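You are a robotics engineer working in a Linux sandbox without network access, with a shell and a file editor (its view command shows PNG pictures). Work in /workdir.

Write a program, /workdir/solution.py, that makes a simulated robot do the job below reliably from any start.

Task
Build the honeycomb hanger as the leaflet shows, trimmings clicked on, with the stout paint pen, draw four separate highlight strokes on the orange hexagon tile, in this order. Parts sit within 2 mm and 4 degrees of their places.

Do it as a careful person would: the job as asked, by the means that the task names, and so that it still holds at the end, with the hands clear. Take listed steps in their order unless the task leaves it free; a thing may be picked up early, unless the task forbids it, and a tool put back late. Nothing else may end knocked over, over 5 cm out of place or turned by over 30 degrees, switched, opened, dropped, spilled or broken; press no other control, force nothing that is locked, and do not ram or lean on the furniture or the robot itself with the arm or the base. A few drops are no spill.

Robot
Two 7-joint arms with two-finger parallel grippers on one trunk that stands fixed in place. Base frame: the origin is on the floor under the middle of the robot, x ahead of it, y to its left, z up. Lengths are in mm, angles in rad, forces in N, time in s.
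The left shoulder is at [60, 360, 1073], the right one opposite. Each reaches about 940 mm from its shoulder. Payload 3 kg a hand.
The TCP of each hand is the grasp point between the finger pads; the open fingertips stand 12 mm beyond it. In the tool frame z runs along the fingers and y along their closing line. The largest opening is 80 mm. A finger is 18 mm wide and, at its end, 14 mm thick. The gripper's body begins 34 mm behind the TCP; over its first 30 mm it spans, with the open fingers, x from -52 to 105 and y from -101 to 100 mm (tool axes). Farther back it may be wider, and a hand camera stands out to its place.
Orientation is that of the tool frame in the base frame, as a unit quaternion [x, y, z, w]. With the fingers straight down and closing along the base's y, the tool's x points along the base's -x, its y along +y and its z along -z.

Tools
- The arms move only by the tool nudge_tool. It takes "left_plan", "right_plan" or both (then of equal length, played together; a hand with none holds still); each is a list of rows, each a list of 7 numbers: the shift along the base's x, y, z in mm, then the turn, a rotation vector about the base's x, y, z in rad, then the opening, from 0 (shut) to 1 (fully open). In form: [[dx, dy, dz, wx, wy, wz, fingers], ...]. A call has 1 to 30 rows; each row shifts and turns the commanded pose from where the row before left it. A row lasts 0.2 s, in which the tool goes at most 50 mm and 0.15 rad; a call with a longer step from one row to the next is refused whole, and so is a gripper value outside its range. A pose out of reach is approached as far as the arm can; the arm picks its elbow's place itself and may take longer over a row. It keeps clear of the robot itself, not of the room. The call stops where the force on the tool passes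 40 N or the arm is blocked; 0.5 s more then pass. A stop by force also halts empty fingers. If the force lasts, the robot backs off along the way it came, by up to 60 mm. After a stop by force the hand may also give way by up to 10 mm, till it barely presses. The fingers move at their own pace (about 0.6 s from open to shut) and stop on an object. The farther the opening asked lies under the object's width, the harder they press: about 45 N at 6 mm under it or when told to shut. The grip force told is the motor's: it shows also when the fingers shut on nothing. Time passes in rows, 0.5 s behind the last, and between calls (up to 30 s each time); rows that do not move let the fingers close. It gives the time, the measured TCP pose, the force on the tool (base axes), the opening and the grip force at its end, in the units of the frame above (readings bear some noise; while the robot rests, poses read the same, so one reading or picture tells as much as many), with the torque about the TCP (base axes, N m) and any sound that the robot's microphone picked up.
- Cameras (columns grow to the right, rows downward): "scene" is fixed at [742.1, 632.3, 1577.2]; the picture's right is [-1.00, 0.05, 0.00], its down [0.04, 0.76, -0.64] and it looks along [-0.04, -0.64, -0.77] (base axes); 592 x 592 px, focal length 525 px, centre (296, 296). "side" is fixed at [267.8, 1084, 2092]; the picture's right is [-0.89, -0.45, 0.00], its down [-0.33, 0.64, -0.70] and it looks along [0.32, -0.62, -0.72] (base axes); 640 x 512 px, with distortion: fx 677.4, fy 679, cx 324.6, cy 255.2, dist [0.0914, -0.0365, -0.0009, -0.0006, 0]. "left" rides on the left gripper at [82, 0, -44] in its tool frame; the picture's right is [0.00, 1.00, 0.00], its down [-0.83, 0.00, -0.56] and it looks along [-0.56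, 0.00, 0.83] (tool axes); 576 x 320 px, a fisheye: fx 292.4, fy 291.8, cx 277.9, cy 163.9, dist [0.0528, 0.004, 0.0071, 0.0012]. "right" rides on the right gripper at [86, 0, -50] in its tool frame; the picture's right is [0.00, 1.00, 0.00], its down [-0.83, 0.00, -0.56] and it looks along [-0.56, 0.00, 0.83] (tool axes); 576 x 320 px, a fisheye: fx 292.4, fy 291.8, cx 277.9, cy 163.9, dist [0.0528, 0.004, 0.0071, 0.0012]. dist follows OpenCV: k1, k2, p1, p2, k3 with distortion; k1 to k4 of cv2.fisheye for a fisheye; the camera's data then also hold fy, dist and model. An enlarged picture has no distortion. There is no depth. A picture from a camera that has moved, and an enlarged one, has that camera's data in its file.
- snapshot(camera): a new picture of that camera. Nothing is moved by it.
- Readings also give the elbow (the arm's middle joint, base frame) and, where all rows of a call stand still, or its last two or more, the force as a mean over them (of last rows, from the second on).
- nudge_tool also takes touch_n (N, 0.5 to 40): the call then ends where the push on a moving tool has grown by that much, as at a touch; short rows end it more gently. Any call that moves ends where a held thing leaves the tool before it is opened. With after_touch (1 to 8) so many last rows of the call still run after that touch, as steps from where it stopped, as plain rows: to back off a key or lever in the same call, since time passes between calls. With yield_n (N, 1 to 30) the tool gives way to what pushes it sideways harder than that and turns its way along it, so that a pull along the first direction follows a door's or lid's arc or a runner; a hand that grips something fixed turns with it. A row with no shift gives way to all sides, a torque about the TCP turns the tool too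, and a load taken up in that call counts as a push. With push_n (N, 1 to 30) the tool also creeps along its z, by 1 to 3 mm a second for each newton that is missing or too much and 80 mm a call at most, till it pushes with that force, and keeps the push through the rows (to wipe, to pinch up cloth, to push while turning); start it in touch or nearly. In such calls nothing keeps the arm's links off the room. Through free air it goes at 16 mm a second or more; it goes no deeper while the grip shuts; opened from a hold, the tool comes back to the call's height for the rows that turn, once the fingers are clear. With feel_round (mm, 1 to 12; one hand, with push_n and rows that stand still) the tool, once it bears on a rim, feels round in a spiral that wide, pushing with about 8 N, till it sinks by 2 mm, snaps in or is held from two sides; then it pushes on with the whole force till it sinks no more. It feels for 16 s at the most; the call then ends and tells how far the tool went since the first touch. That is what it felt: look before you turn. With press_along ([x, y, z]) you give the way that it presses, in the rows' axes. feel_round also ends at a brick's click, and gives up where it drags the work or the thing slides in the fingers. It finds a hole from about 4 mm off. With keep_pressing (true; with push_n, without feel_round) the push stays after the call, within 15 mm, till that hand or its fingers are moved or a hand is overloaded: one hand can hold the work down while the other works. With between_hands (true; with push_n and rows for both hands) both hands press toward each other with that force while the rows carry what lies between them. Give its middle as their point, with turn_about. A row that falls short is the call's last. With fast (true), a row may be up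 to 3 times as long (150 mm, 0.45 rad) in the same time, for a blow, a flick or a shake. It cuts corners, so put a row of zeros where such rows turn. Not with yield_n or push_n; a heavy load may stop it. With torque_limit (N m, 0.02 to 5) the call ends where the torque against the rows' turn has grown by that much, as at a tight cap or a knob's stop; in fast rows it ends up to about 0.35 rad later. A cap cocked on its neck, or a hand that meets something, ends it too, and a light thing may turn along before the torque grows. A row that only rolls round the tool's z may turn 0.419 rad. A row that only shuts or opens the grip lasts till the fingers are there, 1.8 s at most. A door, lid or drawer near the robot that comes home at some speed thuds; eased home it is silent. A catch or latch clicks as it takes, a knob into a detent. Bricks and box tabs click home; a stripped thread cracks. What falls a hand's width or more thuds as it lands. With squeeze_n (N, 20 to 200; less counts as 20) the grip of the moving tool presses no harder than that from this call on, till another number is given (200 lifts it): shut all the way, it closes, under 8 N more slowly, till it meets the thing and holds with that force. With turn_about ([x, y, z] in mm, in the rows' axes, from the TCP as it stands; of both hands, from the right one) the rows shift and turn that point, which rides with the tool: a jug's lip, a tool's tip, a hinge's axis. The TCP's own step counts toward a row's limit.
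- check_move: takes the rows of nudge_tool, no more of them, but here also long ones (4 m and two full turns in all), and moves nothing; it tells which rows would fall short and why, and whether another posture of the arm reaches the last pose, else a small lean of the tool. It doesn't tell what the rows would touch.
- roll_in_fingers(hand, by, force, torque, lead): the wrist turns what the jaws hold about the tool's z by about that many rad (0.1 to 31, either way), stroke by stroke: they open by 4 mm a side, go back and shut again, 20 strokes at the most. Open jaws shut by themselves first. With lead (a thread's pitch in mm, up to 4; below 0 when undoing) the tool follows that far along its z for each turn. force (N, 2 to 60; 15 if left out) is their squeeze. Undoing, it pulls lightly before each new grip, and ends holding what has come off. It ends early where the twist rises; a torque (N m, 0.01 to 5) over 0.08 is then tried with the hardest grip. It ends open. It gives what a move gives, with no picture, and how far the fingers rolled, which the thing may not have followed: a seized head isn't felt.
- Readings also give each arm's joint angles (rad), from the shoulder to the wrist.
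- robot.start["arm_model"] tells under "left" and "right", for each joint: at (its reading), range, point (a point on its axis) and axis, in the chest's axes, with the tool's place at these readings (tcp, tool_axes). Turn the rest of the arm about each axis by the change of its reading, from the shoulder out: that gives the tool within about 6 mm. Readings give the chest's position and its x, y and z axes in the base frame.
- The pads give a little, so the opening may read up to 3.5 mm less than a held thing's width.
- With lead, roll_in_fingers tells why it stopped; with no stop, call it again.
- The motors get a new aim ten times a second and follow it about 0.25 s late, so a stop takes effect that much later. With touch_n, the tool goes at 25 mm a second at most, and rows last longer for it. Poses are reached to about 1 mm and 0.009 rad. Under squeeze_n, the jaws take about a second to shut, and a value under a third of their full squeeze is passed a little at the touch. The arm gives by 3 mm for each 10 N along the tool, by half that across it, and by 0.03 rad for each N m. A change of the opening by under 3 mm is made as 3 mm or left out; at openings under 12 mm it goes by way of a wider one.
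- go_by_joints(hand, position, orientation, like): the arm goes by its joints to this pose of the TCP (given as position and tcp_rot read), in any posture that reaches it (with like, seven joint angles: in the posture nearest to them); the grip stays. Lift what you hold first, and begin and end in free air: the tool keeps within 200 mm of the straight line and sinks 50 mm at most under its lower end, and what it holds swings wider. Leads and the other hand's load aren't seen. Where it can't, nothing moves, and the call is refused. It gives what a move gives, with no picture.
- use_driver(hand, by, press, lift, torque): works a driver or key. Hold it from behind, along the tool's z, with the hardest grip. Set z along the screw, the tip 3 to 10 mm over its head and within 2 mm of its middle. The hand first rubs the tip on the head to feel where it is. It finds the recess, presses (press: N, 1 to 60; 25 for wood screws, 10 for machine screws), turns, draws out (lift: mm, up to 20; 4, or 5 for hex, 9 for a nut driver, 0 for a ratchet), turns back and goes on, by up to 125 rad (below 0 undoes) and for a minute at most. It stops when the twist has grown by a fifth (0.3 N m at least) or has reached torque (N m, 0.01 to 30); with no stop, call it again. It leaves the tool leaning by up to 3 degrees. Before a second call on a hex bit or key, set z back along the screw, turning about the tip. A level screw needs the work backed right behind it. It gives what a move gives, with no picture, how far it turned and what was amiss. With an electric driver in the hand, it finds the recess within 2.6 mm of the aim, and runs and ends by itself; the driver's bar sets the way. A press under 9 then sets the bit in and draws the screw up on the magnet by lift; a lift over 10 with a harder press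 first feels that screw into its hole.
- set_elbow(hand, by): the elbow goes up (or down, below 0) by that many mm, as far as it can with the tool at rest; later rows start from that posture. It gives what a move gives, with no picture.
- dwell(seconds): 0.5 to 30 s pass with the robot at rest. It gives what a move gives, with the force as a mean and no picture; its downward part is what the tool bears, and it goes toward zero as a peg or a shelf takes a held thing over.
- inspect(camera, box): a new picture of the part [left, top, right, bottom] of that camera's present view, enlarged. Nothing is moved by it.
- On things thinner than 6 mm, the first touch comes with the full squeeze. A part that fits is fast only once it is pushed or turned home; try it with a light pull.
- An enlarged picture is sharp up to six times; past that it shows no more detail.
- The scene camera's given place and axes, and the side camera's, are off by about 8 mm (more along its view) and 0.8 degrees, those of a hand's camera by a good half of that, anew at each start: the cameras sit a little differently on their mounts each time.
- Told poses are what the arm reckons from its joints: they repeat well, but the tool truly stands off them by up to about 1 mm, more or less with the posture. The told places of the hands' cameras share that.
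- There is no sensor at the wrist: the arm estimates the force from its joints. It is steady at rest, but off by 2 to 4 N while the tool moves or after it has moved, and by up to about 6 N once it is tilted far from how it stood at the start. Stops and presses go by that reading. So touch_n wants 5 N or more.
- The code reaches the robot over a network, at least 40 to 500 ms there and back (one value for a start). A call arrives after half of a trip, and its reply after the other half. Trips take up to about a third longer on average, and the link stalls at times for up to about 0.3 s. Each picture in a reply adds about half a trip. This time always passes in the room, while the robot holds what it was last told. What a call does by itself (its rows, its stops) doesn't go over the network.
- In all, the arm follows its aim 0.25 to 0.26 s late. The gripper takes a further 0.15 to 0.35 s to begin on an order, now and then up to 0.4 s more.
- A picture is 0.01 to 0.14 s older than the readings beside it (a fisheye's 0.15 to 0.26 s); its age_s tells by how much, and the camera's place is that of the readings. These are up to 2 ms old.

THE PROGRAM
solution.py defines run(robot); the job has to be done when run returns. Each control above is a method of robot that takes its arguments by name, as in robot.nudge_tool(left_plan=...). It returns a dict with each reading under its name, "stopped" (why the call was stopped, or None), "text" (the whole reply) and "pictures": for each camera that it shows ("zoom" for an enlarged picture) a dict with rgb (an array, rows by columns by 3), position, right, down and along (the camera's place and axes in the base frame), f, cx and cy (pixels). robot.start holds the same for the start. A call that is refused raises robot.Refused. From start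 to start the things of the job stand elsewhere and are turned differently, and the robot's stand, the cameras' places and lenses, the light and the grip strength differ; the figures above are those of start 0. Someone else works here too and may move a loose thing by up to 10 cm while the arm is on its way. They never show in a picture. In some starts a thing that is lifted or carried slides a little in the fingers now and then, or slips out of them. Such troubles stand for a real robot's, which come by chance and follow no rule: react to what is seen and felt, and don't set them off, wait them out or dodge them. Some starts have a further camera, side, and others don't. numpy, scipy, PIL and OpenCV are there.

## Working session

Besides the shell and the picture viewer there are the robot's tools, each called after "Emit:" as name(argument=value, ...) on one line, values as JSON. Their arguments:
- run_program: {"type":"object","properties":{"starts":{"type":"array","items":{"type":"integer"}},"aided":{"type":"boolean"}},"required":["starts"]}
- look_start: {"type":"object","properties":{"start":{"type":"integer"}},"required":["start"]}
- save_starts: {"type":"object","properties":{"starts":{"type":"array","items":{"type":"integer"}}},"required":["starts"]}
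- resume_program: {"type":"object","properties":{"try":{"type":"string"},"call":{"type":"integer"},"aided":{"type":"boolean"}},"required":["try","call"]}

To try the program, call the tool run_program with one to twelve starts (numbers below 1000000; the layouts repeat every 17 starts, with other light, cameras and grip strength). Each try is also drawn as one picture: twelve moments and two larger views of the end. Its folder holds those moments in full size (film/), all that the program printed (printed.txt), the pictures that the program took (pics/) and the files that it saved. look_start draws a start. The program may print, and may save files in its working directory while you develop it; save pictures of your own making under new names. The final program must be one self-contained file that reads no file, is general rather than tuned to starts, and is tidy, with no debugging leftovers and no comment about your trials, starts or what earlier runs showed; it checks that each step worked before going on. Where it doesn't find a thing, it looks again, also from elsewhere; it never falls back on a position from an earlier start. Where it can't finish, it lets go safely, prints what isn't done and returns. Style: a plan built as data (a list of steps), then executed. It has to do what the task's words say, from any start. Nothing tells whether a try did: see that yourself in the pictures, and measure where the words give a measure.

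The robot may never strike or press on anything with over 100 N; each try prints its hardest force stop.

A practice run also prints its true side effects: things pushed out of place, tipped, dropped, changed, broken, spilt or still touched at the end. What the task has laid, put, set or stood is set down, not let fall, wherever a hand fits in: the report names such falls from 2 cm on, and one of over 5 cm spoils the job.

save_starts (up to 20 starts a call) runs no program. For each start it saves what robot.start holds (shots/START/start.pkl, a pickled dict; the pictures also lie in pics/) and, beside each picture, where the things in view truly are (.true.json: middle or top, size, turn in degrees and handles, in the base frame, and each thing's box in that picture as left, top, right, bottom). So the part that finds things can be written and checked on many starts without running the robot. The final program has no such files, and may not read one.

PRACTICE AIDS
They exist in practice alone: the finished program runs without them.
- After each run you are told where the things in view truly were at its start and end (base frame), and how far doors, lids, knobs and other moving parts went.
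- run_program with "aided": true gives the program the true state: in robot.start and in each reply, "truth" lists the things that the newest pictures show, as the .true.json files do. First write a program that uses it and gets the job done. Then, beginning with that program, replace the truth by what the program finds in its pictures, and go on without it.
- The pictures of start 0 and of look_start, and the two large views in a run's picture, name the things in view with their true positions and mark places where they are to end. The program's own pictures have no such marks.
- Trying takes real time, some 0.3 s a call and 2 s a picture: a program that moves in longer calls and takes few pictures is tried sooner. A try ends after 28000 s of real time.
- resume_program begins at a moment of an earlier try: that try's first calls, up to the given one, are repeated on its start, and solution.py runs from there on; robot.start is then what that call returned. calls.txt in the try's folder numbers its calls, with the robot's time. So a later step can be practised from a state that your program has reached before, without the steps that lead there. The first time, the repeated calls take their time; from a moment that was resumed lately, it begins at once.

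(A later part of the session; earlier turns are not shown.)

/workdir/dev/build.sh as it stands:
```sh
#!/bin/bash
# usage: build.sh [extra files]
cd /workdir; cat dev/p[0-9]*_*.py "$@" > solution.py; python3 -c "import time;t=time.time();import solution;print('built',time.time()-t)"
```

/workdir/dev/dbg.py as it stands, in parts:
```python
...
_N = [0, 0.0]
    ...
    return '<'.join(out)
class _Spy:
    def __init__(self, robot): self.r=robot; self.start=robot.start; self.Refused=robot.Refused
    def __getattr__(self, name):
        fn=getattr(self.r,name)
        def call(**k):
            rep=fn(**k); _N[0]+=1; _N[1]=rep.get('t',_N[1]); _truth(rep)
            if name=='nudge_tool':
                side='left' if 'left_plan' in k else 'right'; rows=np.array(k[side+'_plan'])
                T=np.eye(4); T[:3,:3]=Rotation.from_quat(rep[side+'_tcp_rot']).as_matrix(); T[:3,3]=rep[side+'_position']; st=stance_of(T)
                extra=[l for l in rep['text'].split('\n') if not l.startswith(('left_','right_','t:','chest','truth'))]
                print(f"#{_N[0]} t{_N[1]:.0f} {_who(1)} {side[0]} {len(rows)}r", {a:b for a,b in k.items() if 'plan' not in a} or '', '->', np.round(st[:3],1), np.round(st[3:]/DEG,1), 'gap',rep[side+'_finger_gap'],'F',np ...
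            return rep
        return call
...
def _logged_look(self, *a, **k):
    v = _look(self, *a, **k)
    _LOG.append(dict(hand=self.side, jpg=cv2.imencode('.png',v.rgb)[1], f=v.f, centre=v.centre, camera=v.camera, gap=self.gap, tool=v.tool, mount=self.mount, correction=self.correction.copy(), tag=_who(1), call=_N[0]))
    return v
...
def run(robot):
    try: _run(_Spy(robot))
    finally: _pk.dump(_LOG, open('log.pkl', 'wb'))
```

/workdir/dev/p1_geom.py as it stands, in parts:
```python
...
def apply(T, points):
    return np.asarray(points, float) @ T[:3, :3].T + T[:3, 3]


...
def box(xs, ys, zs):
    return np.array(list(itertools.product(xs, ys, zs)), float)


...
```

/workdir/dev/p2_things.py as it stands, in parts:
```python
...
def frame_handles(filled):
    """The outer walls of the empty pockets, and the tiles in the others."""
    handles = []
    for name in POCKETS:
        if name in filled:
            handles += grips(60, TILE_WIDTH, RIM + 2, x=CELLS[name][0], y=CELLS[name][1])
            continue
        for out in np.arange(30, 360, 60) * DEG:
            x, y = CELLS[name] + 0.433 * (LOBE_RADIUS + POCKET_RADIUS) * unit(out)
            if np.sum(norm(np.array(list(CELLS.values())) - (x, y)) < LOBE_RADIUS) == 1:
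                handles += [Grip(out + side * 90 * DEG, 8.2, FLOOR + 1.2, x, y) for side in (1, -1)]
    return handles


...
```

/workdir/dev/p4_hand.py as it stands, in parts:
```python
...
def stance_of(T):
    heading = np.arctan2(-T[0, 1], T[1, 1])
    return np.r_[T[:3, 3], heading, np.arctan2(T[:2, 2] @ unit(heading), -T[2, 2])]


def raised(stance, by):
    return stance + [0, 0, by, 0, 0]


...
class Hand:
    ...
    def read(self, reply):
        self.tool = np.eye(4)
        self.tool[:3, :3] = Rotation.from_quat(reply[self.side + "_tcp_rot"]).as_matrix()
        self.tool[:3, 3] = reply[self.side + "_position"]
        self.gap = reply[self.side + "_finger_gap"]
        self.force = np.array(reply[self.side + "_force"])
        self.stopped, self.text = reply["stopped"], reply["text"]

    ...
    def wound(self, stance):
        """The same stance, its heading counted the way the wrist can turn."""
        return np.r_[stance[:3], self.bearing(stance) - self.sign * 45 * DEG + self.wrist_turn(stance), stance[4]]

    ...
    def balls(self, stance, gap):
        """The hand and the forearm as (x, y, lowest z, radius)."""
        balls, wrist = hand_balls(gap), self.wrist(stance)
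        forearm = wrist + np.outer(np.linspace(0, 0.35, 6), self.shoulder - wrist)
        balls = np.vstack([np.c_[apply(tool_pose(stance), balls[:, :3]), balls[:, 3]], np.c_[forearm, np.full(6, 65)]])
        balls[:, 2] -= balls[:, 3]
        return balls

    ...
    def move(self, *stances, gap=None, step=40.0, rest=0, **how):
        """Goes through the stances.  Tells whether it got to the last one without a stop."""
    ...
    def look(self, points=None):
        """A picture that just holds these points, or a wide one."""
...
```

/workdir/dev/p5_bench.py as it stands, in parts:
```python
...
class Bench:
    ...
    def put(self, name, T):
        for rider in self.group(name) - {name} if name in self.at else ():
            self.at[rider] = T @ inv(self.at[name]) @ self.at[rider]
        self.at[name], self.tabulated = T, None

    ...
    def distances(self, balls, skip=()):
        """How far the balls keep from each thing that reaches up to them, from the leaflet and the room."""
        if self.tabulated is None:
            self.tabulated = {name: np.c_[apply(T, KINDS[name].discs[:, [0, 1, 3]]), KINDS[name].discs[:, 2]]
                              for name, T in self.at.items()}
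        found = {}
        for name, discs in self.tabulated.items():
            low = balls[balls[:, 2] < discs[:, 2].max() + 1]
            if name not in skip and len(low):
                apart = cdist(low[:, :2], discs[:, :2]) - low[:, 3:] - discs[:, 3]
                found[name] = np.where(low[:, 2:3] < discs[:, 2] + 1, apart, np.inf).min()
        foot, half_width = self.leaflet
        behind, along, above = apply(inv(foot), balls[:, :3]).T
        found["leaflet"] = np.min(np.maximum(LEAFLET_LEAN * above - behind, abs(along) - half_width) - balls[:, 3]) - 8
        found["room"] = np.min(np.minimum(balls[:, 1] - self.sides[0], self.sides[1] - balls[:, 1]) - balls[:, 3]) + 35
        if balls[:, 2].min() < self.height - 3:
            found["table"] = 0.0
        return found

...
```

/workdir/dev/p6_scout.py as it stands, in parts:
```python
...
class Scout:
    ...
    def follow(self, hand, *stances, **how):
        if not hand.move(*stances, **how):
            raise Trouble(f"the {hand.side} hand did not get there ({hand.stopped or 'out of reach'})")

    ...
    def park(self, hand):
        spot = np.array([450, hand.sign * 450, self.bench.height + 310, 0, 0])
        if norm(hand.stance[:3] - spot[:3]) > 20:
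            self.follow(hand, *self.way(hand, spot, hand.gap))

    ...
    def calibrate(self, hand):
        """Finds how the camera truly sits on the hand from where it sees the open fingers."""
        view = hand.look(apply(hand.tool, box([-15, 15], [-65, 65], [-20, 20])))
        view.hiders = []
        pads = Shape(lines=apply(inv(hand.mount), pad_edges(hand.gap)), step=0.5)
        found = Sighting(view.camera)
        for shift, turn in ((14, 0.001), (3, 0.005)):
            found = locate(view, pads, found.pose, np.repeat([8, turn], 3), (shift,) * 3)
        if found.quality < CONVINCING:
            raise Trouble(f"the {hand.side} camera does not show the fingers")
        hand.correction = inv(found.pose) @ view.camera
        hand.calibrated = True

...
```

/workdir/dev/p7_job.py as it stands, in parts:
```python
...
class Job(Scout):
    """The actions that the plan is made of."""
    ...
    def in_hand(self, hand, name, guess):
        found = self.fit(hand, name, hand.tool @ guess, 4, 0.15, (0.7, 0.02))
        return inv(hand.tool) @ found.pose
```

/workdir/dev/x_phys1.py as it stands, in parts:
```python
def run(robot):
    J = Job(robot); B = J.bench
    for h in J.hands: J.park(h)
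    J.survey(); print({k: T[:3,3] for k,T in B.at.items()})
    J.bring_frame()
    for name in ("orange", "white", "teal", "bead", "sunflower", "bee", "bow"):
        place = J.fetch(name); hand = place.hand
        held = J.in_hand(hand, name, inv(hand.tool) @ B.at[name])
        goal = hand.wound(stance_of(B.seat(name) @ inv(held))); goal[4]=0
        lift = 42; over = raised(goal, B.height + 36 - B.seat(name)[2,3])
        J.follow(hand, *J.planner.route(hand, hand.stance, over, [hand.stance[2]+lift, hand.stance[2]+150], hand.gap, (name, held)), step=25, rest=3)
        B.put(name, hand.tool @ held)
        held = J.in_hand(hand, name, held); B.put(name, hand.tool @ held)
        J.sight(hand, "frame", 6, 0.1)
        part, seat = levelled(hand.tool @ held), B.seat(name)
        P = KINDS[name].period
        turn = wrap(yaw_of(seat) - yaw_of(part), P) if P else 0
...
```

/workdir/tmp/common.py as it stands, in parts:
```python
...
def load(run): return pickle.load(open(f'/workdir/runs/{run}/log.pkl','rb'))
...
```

```bash
cd /workdir && sed -i "s/'chest','truth'))/'chest','truth','left joints','right joints','stopped'))/" dev/dbg.py; sed -e 's/[a-z]* joints allow.*//' runs/011_start36/printed.txt | cut -c1-200 | head -48; grep -o '"[a-z_]*":' runs/011_start36/pics/*.true.json 2>/dev/null | head -3; ls runs/011_start36 runs/011_start36/film
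```

```text
#1 t2 park<run<run l 8r  -> [ 449.2  449.9 1049.5] [-0.1  0.1] gap 80.1 F [-0.1 -0.9 -1. ]  
#2 t4 park<run<run r 8r  -> [ 449.4 -449.9 1049.7] [0.1 0. ] gap 80.1 F [-0.2  2.2  0. ]  
#3 t8 travel<overlook<survey l 12r  -> [ 619.9  149.8 1089.7] [-0.  0.] gap 80.1 F [ 0.4  0.  -0.2]  
#6 L2 sight<pick_out<survey l frame q0.96 n725 [799.6 -59.8 740.8] yaw-97.4 lean0.2 d3.3 err(fwd,left,up) [-0.21 -2.14  0.8 ] -0.4 0.6s
#7 L3 sight<pick_out<survey l orange q0.97 n351 [755.1 399.6 739.4] yaw-147.2 lean0.2 d7.4 err(fwd,left,up) [ 2.07 -1.43 -0.64] -0.2 0.6s
#8 L4 sight<pick_out<survey l white q0.98 n351 [601.  145.5 740.5] yaw10.3 lean0.4 d1.7 err(fwd,left,up) [-0.   -0.5   0.49] -0.7 0.2s
#9 L5 sight<pick_out<survey l teal q0.93 n351 [619.7  -8.7 740.6] yaw14.7 lean0.0 d4.3 err(fwd,left,up) [-0.34 -0.69  0.61] -0.3 0.2s
#10 L6 sight<pick_out<survey l bead q0.88 n270 [763.7 265.2 738.8] yaw0.0 lean0.2 d5.0 err(fwd,left,up) [ 1.68 -0.77 -1.22] 0.0 0.1s
#11 L7 sight<pick_out<survey l sunflower q0.91 n260 [697.4 205.8 739.5] yaw-4.5 lean0.2 d2.9 err(fwd,left,up) [ 0.35 -1.22 -0.48] -0.5 0.1s
#12 L8 sight<pick_out<survey l bee q0.94 n354 [683.4 294.9 740.2] yaw-14.6 lean0.3 d3.8 err(fwd,left,up) [ 1.37 -1.11  0.22] -0.6 0.3s
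#13 t19 travel<overlook<survey l 11r  -> [ 619.9  430.4 1090. ] [-0.1  0. ] gap 80.1 F [ 0.1 -0.7 -0.1]  
#15 t23 park<travel<overlook l 6r  -> [ 449.4  449.9 1049.5] [-0.   0.1] gap 80.1 F [ 0.2 -1.9  0.6]  
#16 t26 travel<overlook<survey r 12r  -> [ 619.8 -150.1 1089.6] [-0.  0.] gap 80.1 F [1.2 1.6 0.1]  
#19 L12 sight<pick_out<survey r bow q0.82 n510 [ 655.  -126.9  739.1] yaw22.2 lean0.3 d3.4 err(fwd,left,up) [ 1.37  0.23 -0.89] 0.2 0.6s
#20 L13 sight<pick_out<survey r stand q0.90 n303 [ 782.1 -256.7  740.8] yaw-38.6 lean0.2 d8.3 err(fwd,left,up) [2.09 0.26 0.79] 0.4 0.3s
#21 L14 sight<pick_out<survey r pen q0.92 n278 [ 780.7 -256.3  752.3] yaw-38.6 lean0.9 d2.9 err(fwd,left,up) [-0.31  0.74  3.3 ] 0.0 0.1s
#22 t32 travel<overlook<survey r 11r  -> [ 620.  -430.1 1089.7] [-0.  0.] gap 80.1 F [-0.4  0.8  0.3]  
{'frame': array([799.64, -59.79, 740.8 ]), 'orange': array([755.07, 399.57, 739.36]), 'white': array([601.  , 145.5 , 740.49]), 'teal': array([619.66,  -8.69, 740.61]), 'bead': array([763.68, 265.23, 
#24 t38 travel<take<shift r 18r  -> [733.7 -50.7 824.3] [82.6 -0.1] gap 21.6 F [-0.8  0.9 -0.5]  
#25 L16 sight<take<shift r frame q0.95 n673 [801.  -58.1 740.5] yaw-97.2 lean0.3 d2.2 err(fwd,left,up) [-0.3  -1.25  0.49] -0.2 0.3s
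#26 t40 take<shift<bring_frame r 1r  -> [735.1 -49.4 789.4] [82.6 -0.1] gap 21.6 F [ 0.1  0.7 -0.1]  
#27 t42 take<shift<bring_frame r 11r {'touch_n': 10} -> [735.7 -49.7 758.9] [82.6 -0.1] gap 21.6 F [0.1 1.3 1.1]  
#28 L17 sight<take<shift r frame q0.95 n482 [801.1 -58.4 740.2] yaw-97.2 lean0.3 d0.4 err(fwd,left,up) [-0.6  -1.32  0.19] -0.2 0.3s
#29 t45 grip<take<shift r 5r  -> [735.7 -49.7 758.8] [82.6 -0.1] gap 7.6 F [-0.2  1.   1.2]  
#30 t48 shift<bring_frame<run r 11r  -> [644.5  68.4 758.8] [82.6 -0.2] gap 7.6 F [0.6 1.5 0.3]  
#31 t49 shift<bring_frame<run r 3r  -> [644.5  68.2 758.9] [82.6 -0.1] gap 7.6 F [0.3 1.2 0.2]  
#32 t51 grip<let_go<shift r 5r  -> [644.5  68.2 758.9] [82.6 -0.1] gap 21.6 F [0.6 1.4 0.2]  
#33 t53 let_go<shift<bring_frame r 8r  -> [644.7  68.4 823.6] [82.6 -0.1] gap 21.6 F [-0.7  0.4 -0.3]  
#34 L18 sight<shift<bring_frame r frame q0.95 n676 [711.2  59.3 740.6] yaw-97.4 lean0.3 d1.4 err(fwd,left,up) [ 0.1  -1.32  0.65] -0.4 0.3s
#35 t58 park<travel<take r 19r  -> [ 449.  -450.7 1049.6] [-0.1 -0.1] gap 21.6 F [ 0.6 -0.4 -0.2]  
#36 t62 travel<take<fetch l 18r  -> [754.6 400.1 824.1] [-87.1  -0.2] gap 68.0 F [ 0.7 -1.  -0.1]  
#37 L19 sight<take<fetch l orange q0.99 n351 [752.6 401.3 740. ] yaw-147.2 lean0.1 d3.0 err(fwd,left,up) [-0.29 -0.35 -0.  ] -0.2 0.2s
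#38 t64 take<fetch<run l 1r  -> [752.7 400.9 790.3] [-87.1  -0.2] gap 68.0 F [-0.3 -1.  -0.5]  
#39 t66 take<fetch<run l 11r {'touch_n': 10} -> [752.6 401.2 759.5] [-87.1  -0.2] gap 68.0 F [ 0.4 -0.8  0.6]  
#40 L20 sight<take<fetch l orange q0.95 n351 [752.8 401.  739.7] yaw-147.1 lean0.2 d0.5 err(fwd,left,up) [-0.01 -0.17 -0.35] -0.1 0.1s
#41 t69 grip<take<fetch l 5r  -> [752.6 401.2 759.5] [-87.1  -0.2] gap 54.3 F [ 0.3 -0.7  0.7]  
#42 L21 in_hand<run<run l orange q0.92 n269 [752.7 401.  739.6] yaw-147.1 lean0.2 d0.2 err(fwd,left,up) [-0.05 -0.34 -0.38] -0.1 0.1s
#43 t72 run<run<<module> l 20r  -> [705.5 190.6 801.4] [-55.9   0. ] gap 0.0 F [-1.5 -1.3  0.9] stopped in row 11 (left hand): the held thing left the tool; the commanded pose is now the measured one 
Traceback (most recent call last):
  File "solution.py", line 1288, in run
    try: _run(_Spy(robot))
         ~~~~^^^^^^^^^^^^^
  File "solution.py", line 1213, in run
    J.follow(hand, *J.planner.route(hand, hand.stance, over, [hand.stance[2]+lift, hand.stance[2]+150], hand.gap, (name, held)), step=25, rest=3)
runs/011_start36:
calls.txt
film
film.png
log.pkl
pics
printed.txt
solution.py

runs/011_start36/film:
00_0s.png
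01_7s.png
02_13s.png
03_19s.png
04_26s.png
05_32s.png
06_45s.png
07_51s.png
08_58s.png
09_63s.png
10_69s.png
11_72s.png
```

View /workdir/runs/011_start36/film.png

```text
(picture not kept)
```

```bash
cd /workdir
dev/build.sh dev/x_phys1.py dev/dbg.py
```

```text
built 0.683448314666748
```

Emit:
run_program(starts=[41], aided=true)

```text
start 41: the program crashed; ended at 74 s after 44 calls; force stops 0; side effects: none; picture: runs/012_start41/film.png
truly, at the start (base frame, mm): honeycomb frame middle [825.0, 7.0, 753.0], turned 106.0 degrees; teal hexagon tile middle [710.0, -186.0, 747.0], turned -179.0 degrees; orange hexagon tile middle [678.0, 357.0, 747.0], turned 9.0 degrees; white hexagon tile middle [590.0, 174.0, 747.0], turned -35.0 degrees; red bead middle [628.0, 71.0, 747.0], turned 104.0 degrees; small sunflower middle [596.0, -50.0, 747.0], turned -125.0 degrees; gingham bow middle [681.0, -273.0, 748.0], turned 115.0 degrees; resin bee middle [712.0, 222.0, 747.0], turned -131.0 degrees; stout paint pen middle [832.0, -304.0, 811.0], turned -66.0 degrees; pen stand middle [831.0, -305.0, 763.0], turned -66.0 degrees
truly, at the end (base frame, mm): honeycomb frame middle [693.0, 36.0, 753.0], turned 106.0 degrees; teal hexagon tile middle [710.0, -186.0, 747.0], turned -179.0 degrees; orange hexagon tile middle [684.0, 329.0, 747.0], turned 18.0 degrees; white hexagon tile middle [590.0, 174.0, 747.0], turned -35.0 degrees; red bead middle [628.0, 71.0, 747.0], turned 104.0 degrees; small sunflower middle [596.0, -50.0, 747.0], turned -125.0 degrees; gingham bow middle [681.0, -273.0, 748.0], turned 115.0 degrees; resin bee middle [712.0, 222.0, 747.0], turned -131.0 degrees; stout paint pen middle [832.0, -304.0, 811.0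], turned -66.0 degrees
ng_frame<run l 3r  -> [663.7  87.9 762. ] [-74.4  20.1] gap 7.1 F [ 0.2 -0.7 -0.5]  
#33 t58 grip<let_go<shift l 5r  -> [663.7  87.9 762. ] [-74.4  20.1] gap 21.4 F [ 0.2 -0.6 -0.5]  
#34 t60 let_go<shift<bring_frame l 8r  -> [663.8  88.  827.2] [-74.4  20.1] gap 21.4 F [-2.1 -0.3 -0.3]  
#35 L18 sight<shift<bring_frame l frame q0.95 n698 [710.3  40.  740.4] yaw105.7 lean0.1 d0.7 err(fwd,left,up) [ 0.93 -1.51  0.42] -0.3 0.5s
#36 t62 travel<take<fetch l 3r  -> [662.8  88.1 914.2] [-74.4  20. ] gap 21.4 F [ 0.1 -1.3 -0.9]  
#37 t65 travel<take<fetch l 13r  -> [677.  357.1 824.5] [-50.6   0. ] gap 68.0 F [-0.6 -1.4  0.7]  
#38 L19 sight<take<fetch l orange q0.99 n351 [677.4 355.7 740. ] yaw9.3 lean0.2 d1.3 err(fwd,left,up) [ 0.61 -1.27  0.01] 0.3 0.2s
#39 t67 take<fetch<run l 1r  -> [677.6 356.1 789.5] [-50.6   0. ] gap 68.0 F [-0.5 -1.1 -0.3]  
#40 t70 take<fetch<run l 11r {'touch_n': 10} -> [677.9 355.6 758.9] [-50.6   0. ] gap 68.0 F [-1.3 -0.5  0.4]  
#41 L20 sight<take<fetch l orange q0.94 n351 [677.6 355.7 740.2] yaw9.3 lean0.1 d0.3 err(fwd,left,up) [ 0.78 -1.11  0.16] 0.3 0.1s
#42 t72 grip<take<fetch l 5r  -> [677.9 355.6 759. ] [-50.6   0. ] gap 54.4 F [-1.3 -0.4  0.4]  
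#43 L21 in_hand<run<run l orange q0.89 n272 [677.3 355.5 740.2] yaw9.4 lean0.1 d0.4 err(fwd,left,up) [ 0.7  -1.52  0.24] 0.4 0.1s
#44 t74 run<run<<module> l 19r  -> [692.4 289.4 801.9] [-29.5   0. ] gap 0.0 F [-0.8 -2.  -1.6] stopped in row 5 (left hand): the held thing left the tool; the commanded pose is now the measured one 
Traceback (most recent call last):
  File "solution.py", line 1288, in run
    try: _run(_Spy(robot))
         ~~~~^^^^^^^^^^^^^
  File "solution.py", line 1213, in run
    J.follow(hand, *J.planner.route(hand, hand.stance, over, [hand.stance[2]+lift, hand.stance[2]+150], hand.gap, (name, held)), step=25, rest=3)
    ~~~~~~~~^^^^^^^^^^^^^^^^^^^^^^^^^^^^^^^^^^^^^^^^^^^^^^^^^^^^^^^^^^^^^^^^^^^^^^^^^^^^^^^^^^^^^^^^^^^^^^^^^^^^^^^^^^^^^^^^^^^^^^^^^^^^^^^^^^^^^
  File "solution.py", line 1030, in follow
    raise Trouble(f"the {hand.side} hand did not get there ({hand.stopped or 'out of reach'})")
<run_path>.Trouble: the left hand did not get there (stopped in row 5 (left hand): the held thing left the tool; the commanded pose is now the measured one)
```

```bash
cd /workdir && tail -8 runs/012_start41/calls.txt | cut -c1-150; cat > dev/x_t.py <<'EOF'


def resumed(robot, logrun, call):
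    """rebuilds a job from a log"""
    import pickle
    J = Job.__new__(Job)
    st = dict(pickle.load(open('/workdir/shots/0/start.pkl','rb'))); st.update({k:v for k,v in robot.start.items() if k!='pictures'})
    return st
def run(robot):
    print([k for k in robot.start], list(robot.start.get('pictures',{})))
EOF
dev/build.sh dev/x_t.py dev/dbg.py
```

```text
37 65.3 s nudge_tool
38 65.5 s inspect
39 66.7 s nudge_tool
40 69.6 s nudge_tool
41 69.8 s inspect
42 72.1 s nudge_tool
43 72.2 s inspect
44 74.2 s nudge_tool
built 0.5526916980743408
```

Emit:
resume_program(try="012_start41", call=40)

```text
start 41: the program ran to its end; ended at 70 s after 0 calls; force stops 0; side effects: none; picture: runs/013_start41/film.png
truly, at the start (base frame, mm): honeycomb frame middle [825.0, 7.0, 753.0], turned 106.0 degrees; teal hexagon tile middle [710.0, -186.0, 747.0], turned -179.0 degrees; orange hexagon tile middle [678.0, 357.0, 747.0], turned 9.0 degrees; white hexagon tile middle [590.0, 174.0, 747.0], turned -35.0 degrees; red bead middle [628.0, 71.0, 747.0], turned 104.0 degrees; small sunflower middle [596.0, -50.0, 747.0], turned -125.0 degrees; gingham bow middle [681.0, -273.0, 748.0], turned 115.0 degrees; resin bee middle [712.0, 222.0, 747.0], turned -131.0 degrees; stout paint pen middle [832.0, -304.0, 811.0], turned -66.0 degrees; pen stand middle [831.0, -305.0, 763.0], turned -66.0 degrees
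truly, at the end (base frame, mm): honeycomb frame middle [693.0, 36.0, 753.0], turned 106.0 degrees; teal hexagon tile middle [710.0, -186.0, 747.0], turned -179.0 degrees; orange hexagon tile middle [678.0, 357.0, 747.0], turned 9.0 degrees; white hexagon tile middle [590.0, 174.0, 747.0], turned -35.0 degrees; red bead middle [628.0, 71.0, 747.0], turned 104.0 degrees; small sunflower middle [596.0, -50.0, 747.0], turned -125.0 degrees; gingham bow middle [681.0, -273.0, 748.0], turned 115.0 degrees; resin bee middle [712.0, 222.0, 747.0], turned -131.0 degrees; stout paint pen middle [832.0, -304.0, 811.0], turned -66.0 degrees; sanding block middle [933.0, 690.0, 895.0], turned -90.0 degrees
['stopped', 'text', 't', 'left_position', 'left_tcp_rot', 'left_force', 'left_mean force', 'left_wrist_torque', 'left_finger_gap', 'left_grip_force', 'left_joint angles', 'left_elbow', 'right_position', 'right_tcp_rot', 'right_force', 'right_mean force', 'right_wrist_torque', 'right_finger_gap', 'right_grip_force', 'right_joint angles', 'right_elbow', "left joints allow a turn about the tool's z of", 'chest position', 'chest axes', 'pictures', 'arm_model'] []
```

```bash
cd /workdir && python3 - <<'EOF'
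p='dev/dbg.py'; s=open(p).read()
s=s.replace('''    def __init__(self, robot): self.r=robot; self.start=robot.start; self.Refused=robot.Refused
''','''    def __init__(self, robot):
        self.r=robot; self.start=robot.start; self.Refused=robot.Refused; self.old=[]
        if robot.start['t']>0:
            run_,n=open('/workdir/dev/resume.txt').read().split()
            tape=_pk.load(open(f'/workdir/runs/{run_}/tape.pkl','rb')); self.start=_unpack(tape[0][2]); self.old=tape[1:int(n)+1]
            assert abs(self.old[-1][2].get('t',robot.start['t'])-robot.start['t'])<1.5,(self.old[-1][2].get('t'),robot.start['t'])
        _TAPE.append(('start',{},_pack(self.start)))
''')
s=s.replace('''            rep=fn(**k); _N[0]+=1;''','''            if self.old:
                nm,k0,rep=self.old.pop(0); rep=_unpack(rep); _QUIET[0]=len(self.old)>1
                if nm!=name or repr(k0)[:60]!=repr(k)[:60]: _print('DIVERGED',_N[0]+1,nm,name)
            else: _QUIET[0]=False; rep=fn(**k)
            _TAPE.append((name,k,_pack(rep))); _N[0]+=1;''')
s=s.replace("class _Spy:",'''_TAPE=[]; _QUIET=[False]; _print=print
def print(*a,**k):
    if not _QUIET[0]: _print(*a,**k)
def _pack(rep): return {**rep,'pictures':{c:{**p,'rgb':cv2.imencode('.png',p['rgb'])[1]} for c,p in rep.get('pictures',{}).items()}}
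def _unpack(rep): return {**rep,'pictures':{c:{**p,'rgb':cv2.imdecode(p['rgb'],1)} for c,p in rep['pictures'].items()}}
class _Spy:''')
s=s.replace("jpg=cv2.imencode('.png',v.rgb)[1], ","")
s=s.replace("    finally: _pk.dump(_LOG, open('log.pkl', 'wb'))","    finally: _pk.dump(_LOG, open('log.pkl', 'wb')); _pk.dump(_TAPE, open('tape.pkl', 'wb'))")
open(p,'w').write(s)
p='dev/x_phys1.py'; s=open(p).read()
s=s.replace('''        goal = hand.wound(stance_of(B.seat''','''        if name=='orange':
            for k in range(3):
                J.follow(hand, raised(hand.stance, 4), step=2, rest=3); print('grip force', hand.text.count('x'))
                B.put(name, hand.tool @ held); print('held', J.in_hand(hand, name, held)[:3])
        goal = hand.wound(stance_of(B.seat''')
open(p,'w').write(s)
EOF
sed -i "s/'gap',rep\[side+'_finger_gap'\],/'gap',rep[side+'_finger_gap'],int(rep[side+'_grip_force']),/" dev/dbg.py
dev/build.sh dev/x_phys1.py dev/dbg.py; ls runs/012_start41/pics | head -5
```

```text
built 0.5831592082977295
000_left.json
000_left.png
000_right.json
000_right.png
000_scene.json
```

Emit:
run_program(starts=[42], aided=true)

```text
start 42: the program crashed; ended at 83 s after 48 calls; force stops 0; side effects: none; picture: runs/014_start42/film.png
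truly, at the start (base frame, mm): honeycomb frame middle [837.0, -68.0, 753.0], turned -85.0 degrees; teal hexagon tile middle [665.0, -336.0, 747.0], turned -167.0 degrees; orange hexagon tile middle [752.0, 301.0, 747.0], turned -167.0 degrees; white hexagon tile middle [757.0, 184.0, 747.0], turned 153.0 degrees; red bead middle [585.0, 132.0, 747.0], turned 169.0 degrees; small sunflower middle [612.0, -90.0, 747.0], turned 113.0 degrees; gingham bow middle [774.0, -496.0, 748.0], turned -57.0 degrees; resin bee middle [658.0, 19.0, 747.0], turned -129.0 degrees; stout paint pen middle [772.0, -358.0, 811.0], turned -102.0 degrees; pen stand middle [771.0, -359.0, 763.0], turned -102.0 degrees
truly, at the end (base frame, mm): honeycomb frame middle [700.0, -17.0, 753.0], turned -85.0 degrees; teal hexagon tile middle [665.0, -336.0, 747.0], turned -167.0 degrees; orange hexagon tile middle [752.0, 301.0, 747.0], turned -167.0 degrees; white hexagon tile middle [757.0, 184.0, 747.0], turned 153.0 degrees; red bead middle [585.0, 132.0, 747.0], turned 169.0 degrees; small sunflower middle [612.0, -90.0, 747.0], turned 113.0 degrees; gingham bow middle [774.0, -496.0, 748.0], turned -57.0 degrees; resin bee middle [612.0, 76.0, 747.0], turned -128.0 degrees; stout paint pen middle [772.0, -358.0, 811.0], turned -102.0 degrees; pen stand middle [771.0, -359.0, 763.0], turned -102.0 degrees
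   74.6 913.2] [51.4 -0.3] gap 29.6 0 F [1.6 1.6 1. ]  
#37 t63 travel<take<shift r 12r  -> [755.5 -73.8 823.3] [94.9  0. ] gap 20.8 0 F [2.5 1.4 1.1]  
#38 L19 sight<take<shift r frame q0.94 n674 [816.6 -71.4 739.2] yaw-85.1 lean0.1 d5.5 err(fwd,left,up) [-1.59  1.28 -0.77] -0.1 0.3s
#39 t65 take<shift<bring_frame r 1r  -> [751.5 -77.5 787.3] [94.9  0. ] gap 20.8 0 F [1.3 2.2 1.2]  
#40 t68 take<shift<bring_frame r 11r {'touch_n': 10} -> [751.6 -76.8 757.8] [94.9 -0. ] gap 20.8 0 F [1.9 1.5 4.2]  
#41 L20 sight<take<shift r frame q0.90 n462 [816.7 -71.2 739.2] yaw-85.1 lean0.1 d0.2 err(fwd,left,up) [-1.42  1.17 -0.8 ] -0.1 0.2s
#42 t70 grip<take<shift r 5r  -> [750.8 -77.3 757.9] [94.9 -0. ] gap 7.6 35 F [0.8 0.5 4.5]  
#43 t73 shift<bring_frame<run r 11r  -> [613.6 -26.3 758.1] [94.9 -0. ] gap 7.6 35 F [1.  1.7 3.9]  
#44 t74 shift<bring_frame<run r 3r  -> [613.6 -26.3 758.1] [94.9 -0. ] gap 7.6 35 F [0.7 2.  4.4]  
#45 t76 grip<let_go<shift r 5r  -> [614.1 -26.1 758. ] [94.9 -0. ] gap 21.2 0 F [0.9 0.5 2.5]  
#46 t78 let_go<shift<bring_frame r 8r  -> [613.9 -26.3 821.3] [94.9 -0. ] gap 21.6 0 F [ 0.  -0.3 -0.4]  
#47 L21 sight<shift<bring_frame r frame q0.94 n683 [679.1 -20.5 739.4] yaw-85.0 lean0.1 d1.3 err(fwd,left,up) [-1.67  1.87 -0.61] -0.0 0.4s
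#48 t83 park<travel<take r 17r  -> [ 450.9 -450.5 1048.6] [-0.3  0. ] gap 21.6 0 F [1.2 2.7 0.3]  
Traceback (most recent call last):
  File "solution.py", line 1307, in run
    try: _run(_Spy(robot))
         ~~~~^^^^^^^^^^^^^
  File "solution.py", line 1209, in run
    place = J.fetch(name); hand = place.hand
  File "solution.py", line 1194, in fetch
    elif self.take(name, pair[0]):
         ~~~~~~~~~^^^^^^^^^^^^^^^
  File "solution.py", line 1144, in take
    self.travel(hand, raised(hold.stance, HOVER), grip.gap())
    ~~~~~~~~~~~^^^^^^^^^^^^^^^^^^^^^^^^^^^^^^^^^^^^^^^^^^^^^^
  File "solution.py", line 1048, in travel
    way = self.way(hand, goal, max(gap, hand.gap))
  File "solution.py", line 1037, in way
    return self.planner.route(hand, hand.stance, goal, [top, top + 80], gap)
           ~~~~~~~~~~~~~~~~~~^^^^^^^^^^^^^^^^^^^^^^^^^^^^^^^^^^^^^^^^^^^^^^^
  File "solution.py", line 886, in route
    raise Trouble("no free way for the hand")
<run_path>.Trouble: no free way for the hand
```

```bash
cd /workdir && python3 - <<'EOF'
p='dev/p5_bench.py'; s=open(p).read()
s=s.replace('''        found["room"] = np.min(np.minimum(balls[:, 1] - self.sides[0], self.sides[1] - balls[:, 1]) - balls[:, 3]) + 35
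''','''        inside = np.minimum(balls[:, 1] - self.sides[0], self.sides[1] - balls[:, 1]) - balls[:, 3] + 35
        found["room"] = np.min(inside[above < 280], initial=np.inf)
''')
open(p,'w').write(s)
p='dev/p6_scout.py'; s=open(p).read()
s=s.replace("hand.sign * 450,","hand.sign * 400,")
open(p,'w').write(s)
p='dev/p2_things.py'; s=open(p).read()
s=s.replace("FLOOR + 1.2","FLOOR + 1.8")
open(p,'w').write(s)
EOF
dev/build.sh dev/x_phys1.py dev/dbg.py
```

```text
built 0.5798718929290771
```

Emit:
run_program(starts=[42], aided=true)

```text
start 42: the program crashed; ended at 120 s after 72 calls; force stops 1, the hardest at 40 N; side effects: none; picture: runs/015_start42/film.png
truly, at the start (base frame, mm): honeycomb frame middle [837.0, -68.0, 753.0], turned -85.0 degrees; teal hexagon tile middle [665.0, -336.0, 747.0], turned -167.0 degrees; orange hexagon tile middle [752.0, 301.0, 747.0], turned -167.0 degrees; white hexagon tile middle [757.0, 184.0, 747.0], turned 153.0 degrees; red bead middle [585.0, 132.0, 747.0], turned 169.0 degrees; small sunflower middle [612.0, -90.0, 747.0], turned 113.0 degrees; gingham bow middle [774.0, -496.0, 748.0], turned -57.0 degrees; resin bee middle [658.0, 19.0, 747.0], turned -129.0 degrees; stout paint pen middle [772.0, -358.0, 811.0], turned -102.0 degrees; pen stand middle [771.0, -359.0, 763.0], turned -102.0 degrees
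truly, at the end (base frame, mm): honeycomb frame middle [699.0, -17.0, 753.0], turned -85.0 degrees; teal hexagon tile middle [665.0, -336.0, 747.0], turned -167.0 degrees; orange hexagon tile middle [647.0, -22.0, 753.0], turned -85.0 degrees; white hexagon tile middle [757.0, 184.0, 747.0], turned 153.0 degrees; red bead middle [585.0, 132.0, 747.0], turned 169.0 degrees; small sunflower middle [612.0, -90.0, 747.0], turned 113.0 degrees; gingham bow middle [774.0, -496.0, 748.0], turned -57.0 degrees; resin bee middle [611.0, 77.0, 747.0], turned -127.0 degrees; stout paint pen middle [772.0, -358.0, 811.0], turned -102.0 degrees; pen stand middle [771.0, -359.0, 763.0], turned -102.0 degrees
7 740.4] yaw-84.9 lean0.3 d2.8 err(fwd,left,up) [1.33 0.61 0.35] 0.1 0.2s
orange held [ 0.08 -0.38 19.47] goal [646.64 -21.43 765.82] -25.046536639006455
#64 t103 run<run<<module> l 6r  -> [646.4 -21.1 789.2] [-25.   -0.1] gap 54.4 35 F [-1.1  1.3 -1.5]  
#65 t109 run<run<<module> l 23r {'touch_n': 8} -> [647.1 -20.9 765.6] [-25.  -0.] gap 54.4 34 F [-1.4  0.2  0.6] stopped in row 23 (left hand): the force on the tool changed by as much as was asked; the commanded pose now lies on the row's line, as far along as the tool got 
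orange insert False above seat -0.2222206072320887
#66 t110 run<run<<module> l 3r  -> [647.1 -20.9 765.6] [-25.  -0.] gap 54.4 35 F [-1.3  0.3  0.4]  
#67 L30 in_hand<run<run l orange q0.99 n196 [646.2 -21.  746.4] yaw-84.9 lean0.1 d0.8 err(fwd,left,up) [0.17 0.06 0.37] 0.1 0.1s
#68 t112 run<run<<module> l 6r {'push_n': 10} -> [647.1 -21.5 765.2] [-25.    0.1] gap 54.4 34 F [-1.5  2.9 10.3]  
push 10 -0.622220607232066
#69 t114 run<run<<module> l 6r {'push_n': 20} -> [647.1 -21.6 765.1] [-25.1   0.2] gap 54.4 35 F [-6.9  5.3 20. ]  
push 20 -0.7222206072320887
#70 t116 run<run<<module> l 6r {'push_n': 30} -> [648.2 -21.9 763.1] [-25.1   0.4] gap 54.4 35 F [-12.1   8.3  30. ]  
push 30 -2.7222206072320887
#71 t119 grip<run<run l 5r  -> [648.6 -21.9 763.3] [-25.1   0.2] gap 68.4 0 F [-1.7  0.6 -1.5]  
#72 t120 run<run<<module> l 7r  -> [648.5 -22.1 763.5] [-25.1   0.2] gap 68.4 0 F [-1.5 -0.2 -1.9] stopped in row 2 (left hand): the force on the tool passed its limit at 40 N (the readings are from after the stop); the commanded pose is now the measured one stops so far: 1, the hardest at 40 N
Traceback (most recent call last):
  File "solution.py", line 1308, in run
    try: _run(_Spy(robot))
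         ~~~~^^^^^^^^^^^^^
  File "solution.py", line 1237, in run
    J.follow(hand, raised(hand.stance, 50), step=15, rest=3)
    ~~~~~~~~^^^^^^^^^^^^^^^^^^^^^^^^^^^^^^^^^^^^^^^^^^^^^^^^
  File "solution.py", line 1031, in follow
    raise Trouble(f"the {hand.side} hand did not get there ({hand.stopped or 'out of reach'})")
<run_path>.Trouble: the left hand did not get there (stopped in row 2 (left hand): the force on the tool passed its limit at 40 N (the readings are from after the stop); the commanded pose is now the measured one)
```

```bash
cd /workdir && grep -A14 "^#52" runs/015_start42/printed.txt | cut -c1-170 | grep -v "^ *\[" | head -14; python3 - <<'EOF'
import pickle,numpy as np
np.set_printoptions(precision=3,suppress=True)
T=pickle.load(open('/workdir/runs/015_start42/tape.pkl','rb'))
print(np.array(T[72][1]['left_plan'])); 
for k in (70,72): print([l for l in T[k][2]['text'].split('\n') if not l.startswith(('right','chest','truth'))])
EOF
```

```text
#52 L23 sight<take<fetch l orange q0.91 n351 [751.7 299.1 740. ] yaw-167.1 lean0.2 d0.1 err(fwd,left,up) [1.93 0.32 0.01] -0.1 0.1s
#53 t90 grip<take<fetch l 5r  -> [751.4 299.9 759.6] [-107.1    0.1] gap 54.4 34 F [ 0.   1.6 -1.1]  
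#54 L24 in_hand<run<run l orange q0.89 n274 [752.1 298.9 740. ] yaw-167.0 lean0.2 d0.4 err(fwd,left,up) [1.95 0.75 0.03] 0.0 0.1s
#55 t92 run<run<<module> l 6r  -> [751.7 299.9 763.4] [-107.1    0.1] gap 54.4 34 F [ 0.2  1.2 -2.5]  
grip force 1
#56 L25 in_hand<run<run l orange q0.92 n274 [752.2 298.8 743.7] yaw-167.0 lean0.2 d0.3 err(fwd,left,up) [ 2.    0.83 -0.29] 0.0 0.1s
held [[-0.5  -0.87 -0.01 -0.81]
#57 t94 run<run<<module> l 6r  -> [751.7 300.1 767.6] [-107.1    0.1] gap 54.4 35 F [-0.4  1.4 -2.9]  
grip force 1
#58 L26 in_hand<run<run l orange q0.95 n274 [752.1 299.  748.1] yaw-166.9 lean0.2 d0.4 err(fwd,left,up) [1.86 0.68 0.1 ] 0.1 0.1s
held [[-0.5  -0.86 -0.01 -0.87]
[[ 0.     0.    12.5    0.001 -0.     0.     0.854]
 [ 0.     0.    12.5    0.     0.     0.     0.854]
 [ 0.     0.    12.5    0.     0.     0.     0.854]
 [ 0.     0.    12.5    0.     0.     0.     0.854]
 [ 0.     0.     0.     0.     0.     0.     0.854]
 [ 0.     0.     0.     0.     0.     0.     0.854]
 [ 0.     0.     0.     0.     0.     0.     0.854]]
['t: 115.6', 'left_position: [648.2, -21.9, 763.1]', 'left_tcp_rot: [0.217, 0.976, -0.001, 0.003]', 'left_force: [-12.1, 8.3, 30.0]', 'left_mean force: [-10.87, 7.51, 27.9]', 'left_wrist_torque: [0.0, -0.13, -0.03]', 'left_finger_gap: 54.4', 'left_grip_force: 35.3', 'left_joint angles: [0.75, 0.915, -0.206, 1.52, 0.244, 0.728, 0.002]', 'left_elbow: [291.0, 167.9, 1201.9]', "left joints allow a turn about the tool's z of: [4.189, -2.443]"]
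['t: 119.6', 'left_position: [648.5, -22.1, 763.5]', 'left_tcp_rot: [0.217, 0.976, 0.0, 0.002]', 'left_force: [-1.5, -0.2, -1.9]', 'left_wrist_torque: [-0.03, -0.34, 0.01]', 'left_finger_gap: 68.4', 'left_grip_force: 0.0', 'left_joint angles: [0.749, 0.913, -0.204, 1.524, 0.243, 0.726, 0.003]', 'left_elbow: [291.0, 168.1, 1202.9]', "left joints allow a turn about the tool's z of: [4.189, -2.443]", 'stops so far: 1, the hardest at 40 N', 'stopped in row 2 (left hand): the force on the tool passed its limit at 40 N (the readings are from after the stop); the commanded pose is now the measured one']
```

```bash
cd /workdir && ls runs/015_start42/film | tail -3; python3 - <<'EOF'
import pickle,numpy as np,cv2
T=pickle.load(open('/workdir/runs/015_start42/tape.pkl','rb'))
ims=[cv2.imdecode(T[k][2]['pictures']['zoom']['rgb'],1)[...,::-1] for k in (63,67)]
f=cv2.imread('/workdir/runs/015_start42/film.png')[600:1000,120:520]
cv2.imwrite('/workdir/tmp/a.png',np.hstack(ims+[cv2.resize(f[100:300,50:250],(576,576),interpolation=cv2.INTER_CUBIC)]))
EOF
```

```text
09_101s.png
10_109s.png
11_120s.png
```

View /workdir/tmp/a.png

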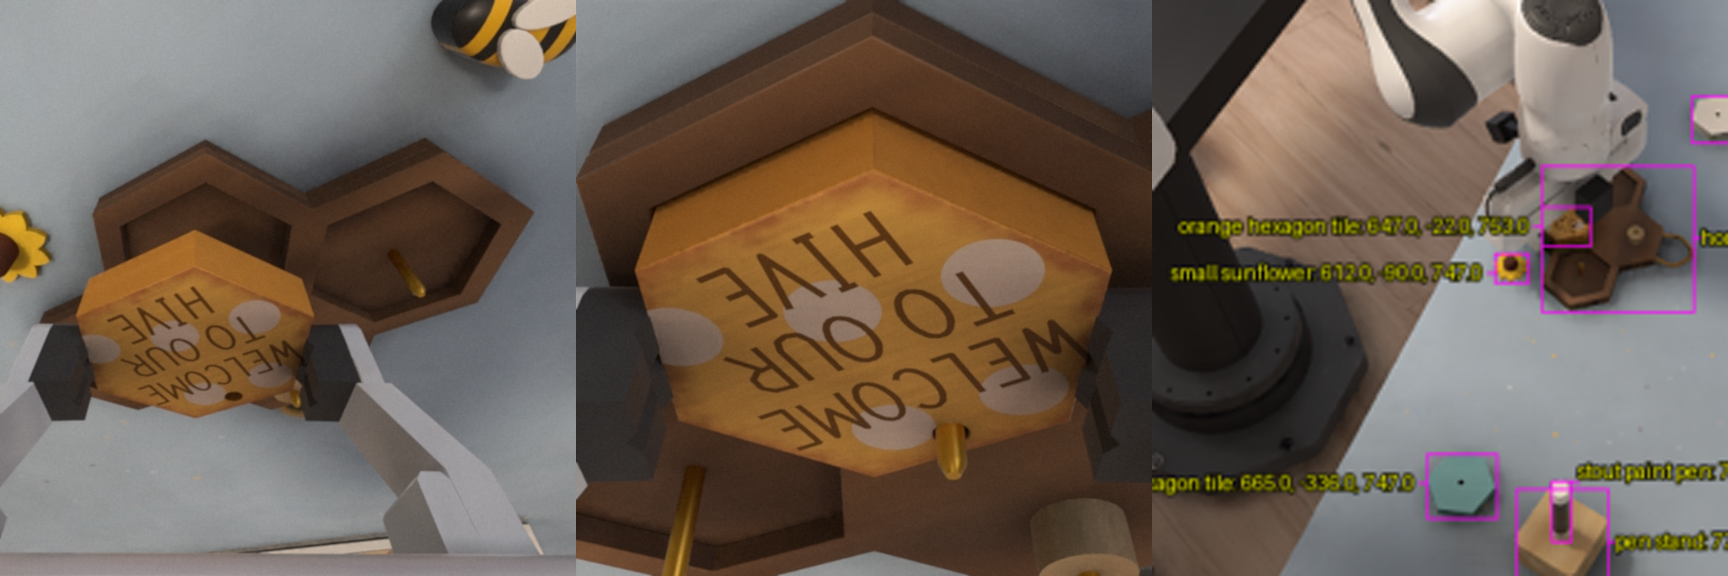

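```bash
cd /workdir && echo "015_start42 71" > dev/resume.txt && cp dev/x_phys1.py dev/x_t.py && python3 - <<'EOF'
p='/workdir/dev/x_t.py'; s=open(p).read()
s=s.replace('''        J.follow(hand, raised(hand.stance, 50), step=15, rest=3)
''','''        hand.look(apply(hand.tool, box([-15, 15], [-65, 65], [-20, 20])))
        for k in range(6): hand.move(raised(hand.stance, 2), step=1, rest=2)
        hand.move(raised(hand.stance, 20), step=10, rest=2)
        return
''')
open(p,'w').write(s)
EOF
dev/build.sh dev/x_t.py dev/dbg.py
```

```text
built 0.5875685214996338
```

Emit:
resume_program(try="015_start42", call=71)

```text
start 42: the program ran to its end; ended at 148 s after 8 calls; force stops 0; side effects: none; picture: runs/016_start42/film.png
truly, at the start (base frame, mm): honeycomb frame middle [837.0, -68.0, 753.0], turned -85.0 degrees; teal hexagon tile middle [665.0, -336.0, 747.0], turned -167.0 degrees; orange hexagon tile middle [752.0, 301.0, 747.0], turned -167.0 degrees; white hexagon tile middle [757.0, 184.0, 747.0], turned 153.0 degrees; red bead middle [585.0, 132.0, 747.0], turned 169.0 degrees; small sunflower middle [612.0, -90.0, 747.0], turned 113.0 degrees; gingham bow middle [774.0, -496.0, 748.0], turned -57.0 degrees; resin bee middle [658.0, 19.0, 747.0], turned -129.0 degrees; stout paint pen middle [772.0, -358.0, 811.0], turned -102.0 degrees; pen stand middle [771.0, -359.0, 763.0], turned -102.0 degrees
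truly, at the end (base frame, mm): honeycomb frame middle [699.0, -17.0, 753.0], turned -85.0 degrees; teal hexagon tile middle [665.0, -336.0, 747.0], turned -167.0 degrees; orange hexagon tile middle [647.0, -22.0, 753.0], turned -85.0 degrees; white hexagon tile middle [757.0, 184.0, 747.0], turned 153.0 degrees; red bead middle [585.0, 132.0, 747.0], turned 169.0 degrees; small sunflower middle [612.0, -90.0, 747.0], turned 113.0 degrees; gingham bow middle [774.0, -496.0, 748.0], turned -57.0 degrees; resin bee middle [611.0, 77.0, 747.0], turned -127.0 degrees; stout paint pen middle [772.0, -358.0, 811.0], turned -102.0 degrees; pen stand middle [771.0, -359.0, 763.0], turned -102.0 degrees
#70 t116 run<run<<module> l 6r {'push_n': 30} -> [648.2 -21.9 763.1] [-25.1   0.4] gap 54.4 35 F [-12.1   8.3  30. ]  
push 30 -2.7222206072320887
#71 t119 grip<run<run l 5r  -> [648.6 -21.9 763.3] [-25.1   0.2] gap 68.4 0 F [-1.7  0.6 -1.5]  
#73 t138 run<run<<module> l 5r  -> [648.7 -21.9 765.2] [-25.1   0.2] gap 68.4 0 F [-1.1  0.  -2.3]  
#74 t140 run<run<<module> l 5r  -> [648.6 -22.  767.4] [-25.1   0.2] gap 68.4 0 F [-0.7  0.2 -2.7]  
#75 t142 run<run<<module> l 5r  -> [648.4 -21.8 769.4] [-25.1   0.2] gap 68.4 0 F [-1.   0.2 -2.3]  
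#76 t143 run<run<<module> l 5r  -> [648.6 -21.8 771.7] [-25.1   0.2] gap 68.4 0 F [-1.3  0.4 -1.4]  
#77 t145 run<run<<module> l 5r  -> [648.6 -21.9 773.7] [-25.1   0.2] gap 68.4 0 F [-1.5  0.4 -1.2]  
#78 t147 run<run<<module> l 5r  -> [648.9 -21.8 775.9] [-25.1   0.2] gap 68.4 0 F [-1.7  0.7 -1.8]  
#79 t148 run<run<<module> l 5r  -> [648.8 -21.8 795.9] [-25.1   0.2] gap 68.4 0 F [-0.7  0.3 -0.3]
```

```bash
cd /workdir && echo "015_start42 69" > dev/resume.txt && cp dev/x_phys1.py dev/x_t.py && python3 - <<'EOF'
p='/workdir/dev/x_t.py'; s=open(p).read()
s=s.replace('''        J.follow(hand, raised(hand.stance, 50), step=15, rest=3)
''','''        hand.move(raised(hand.stance, 50), step=15, rest=3)
        hand.move(raised(hand.stance, 5), step=2, rest=3)
        return
''')
open(p,'w').write(s)
EOF
dev/build.sh dev/x_t.py dev/dbg.py
```

```text
built 0.5579044818878174
```

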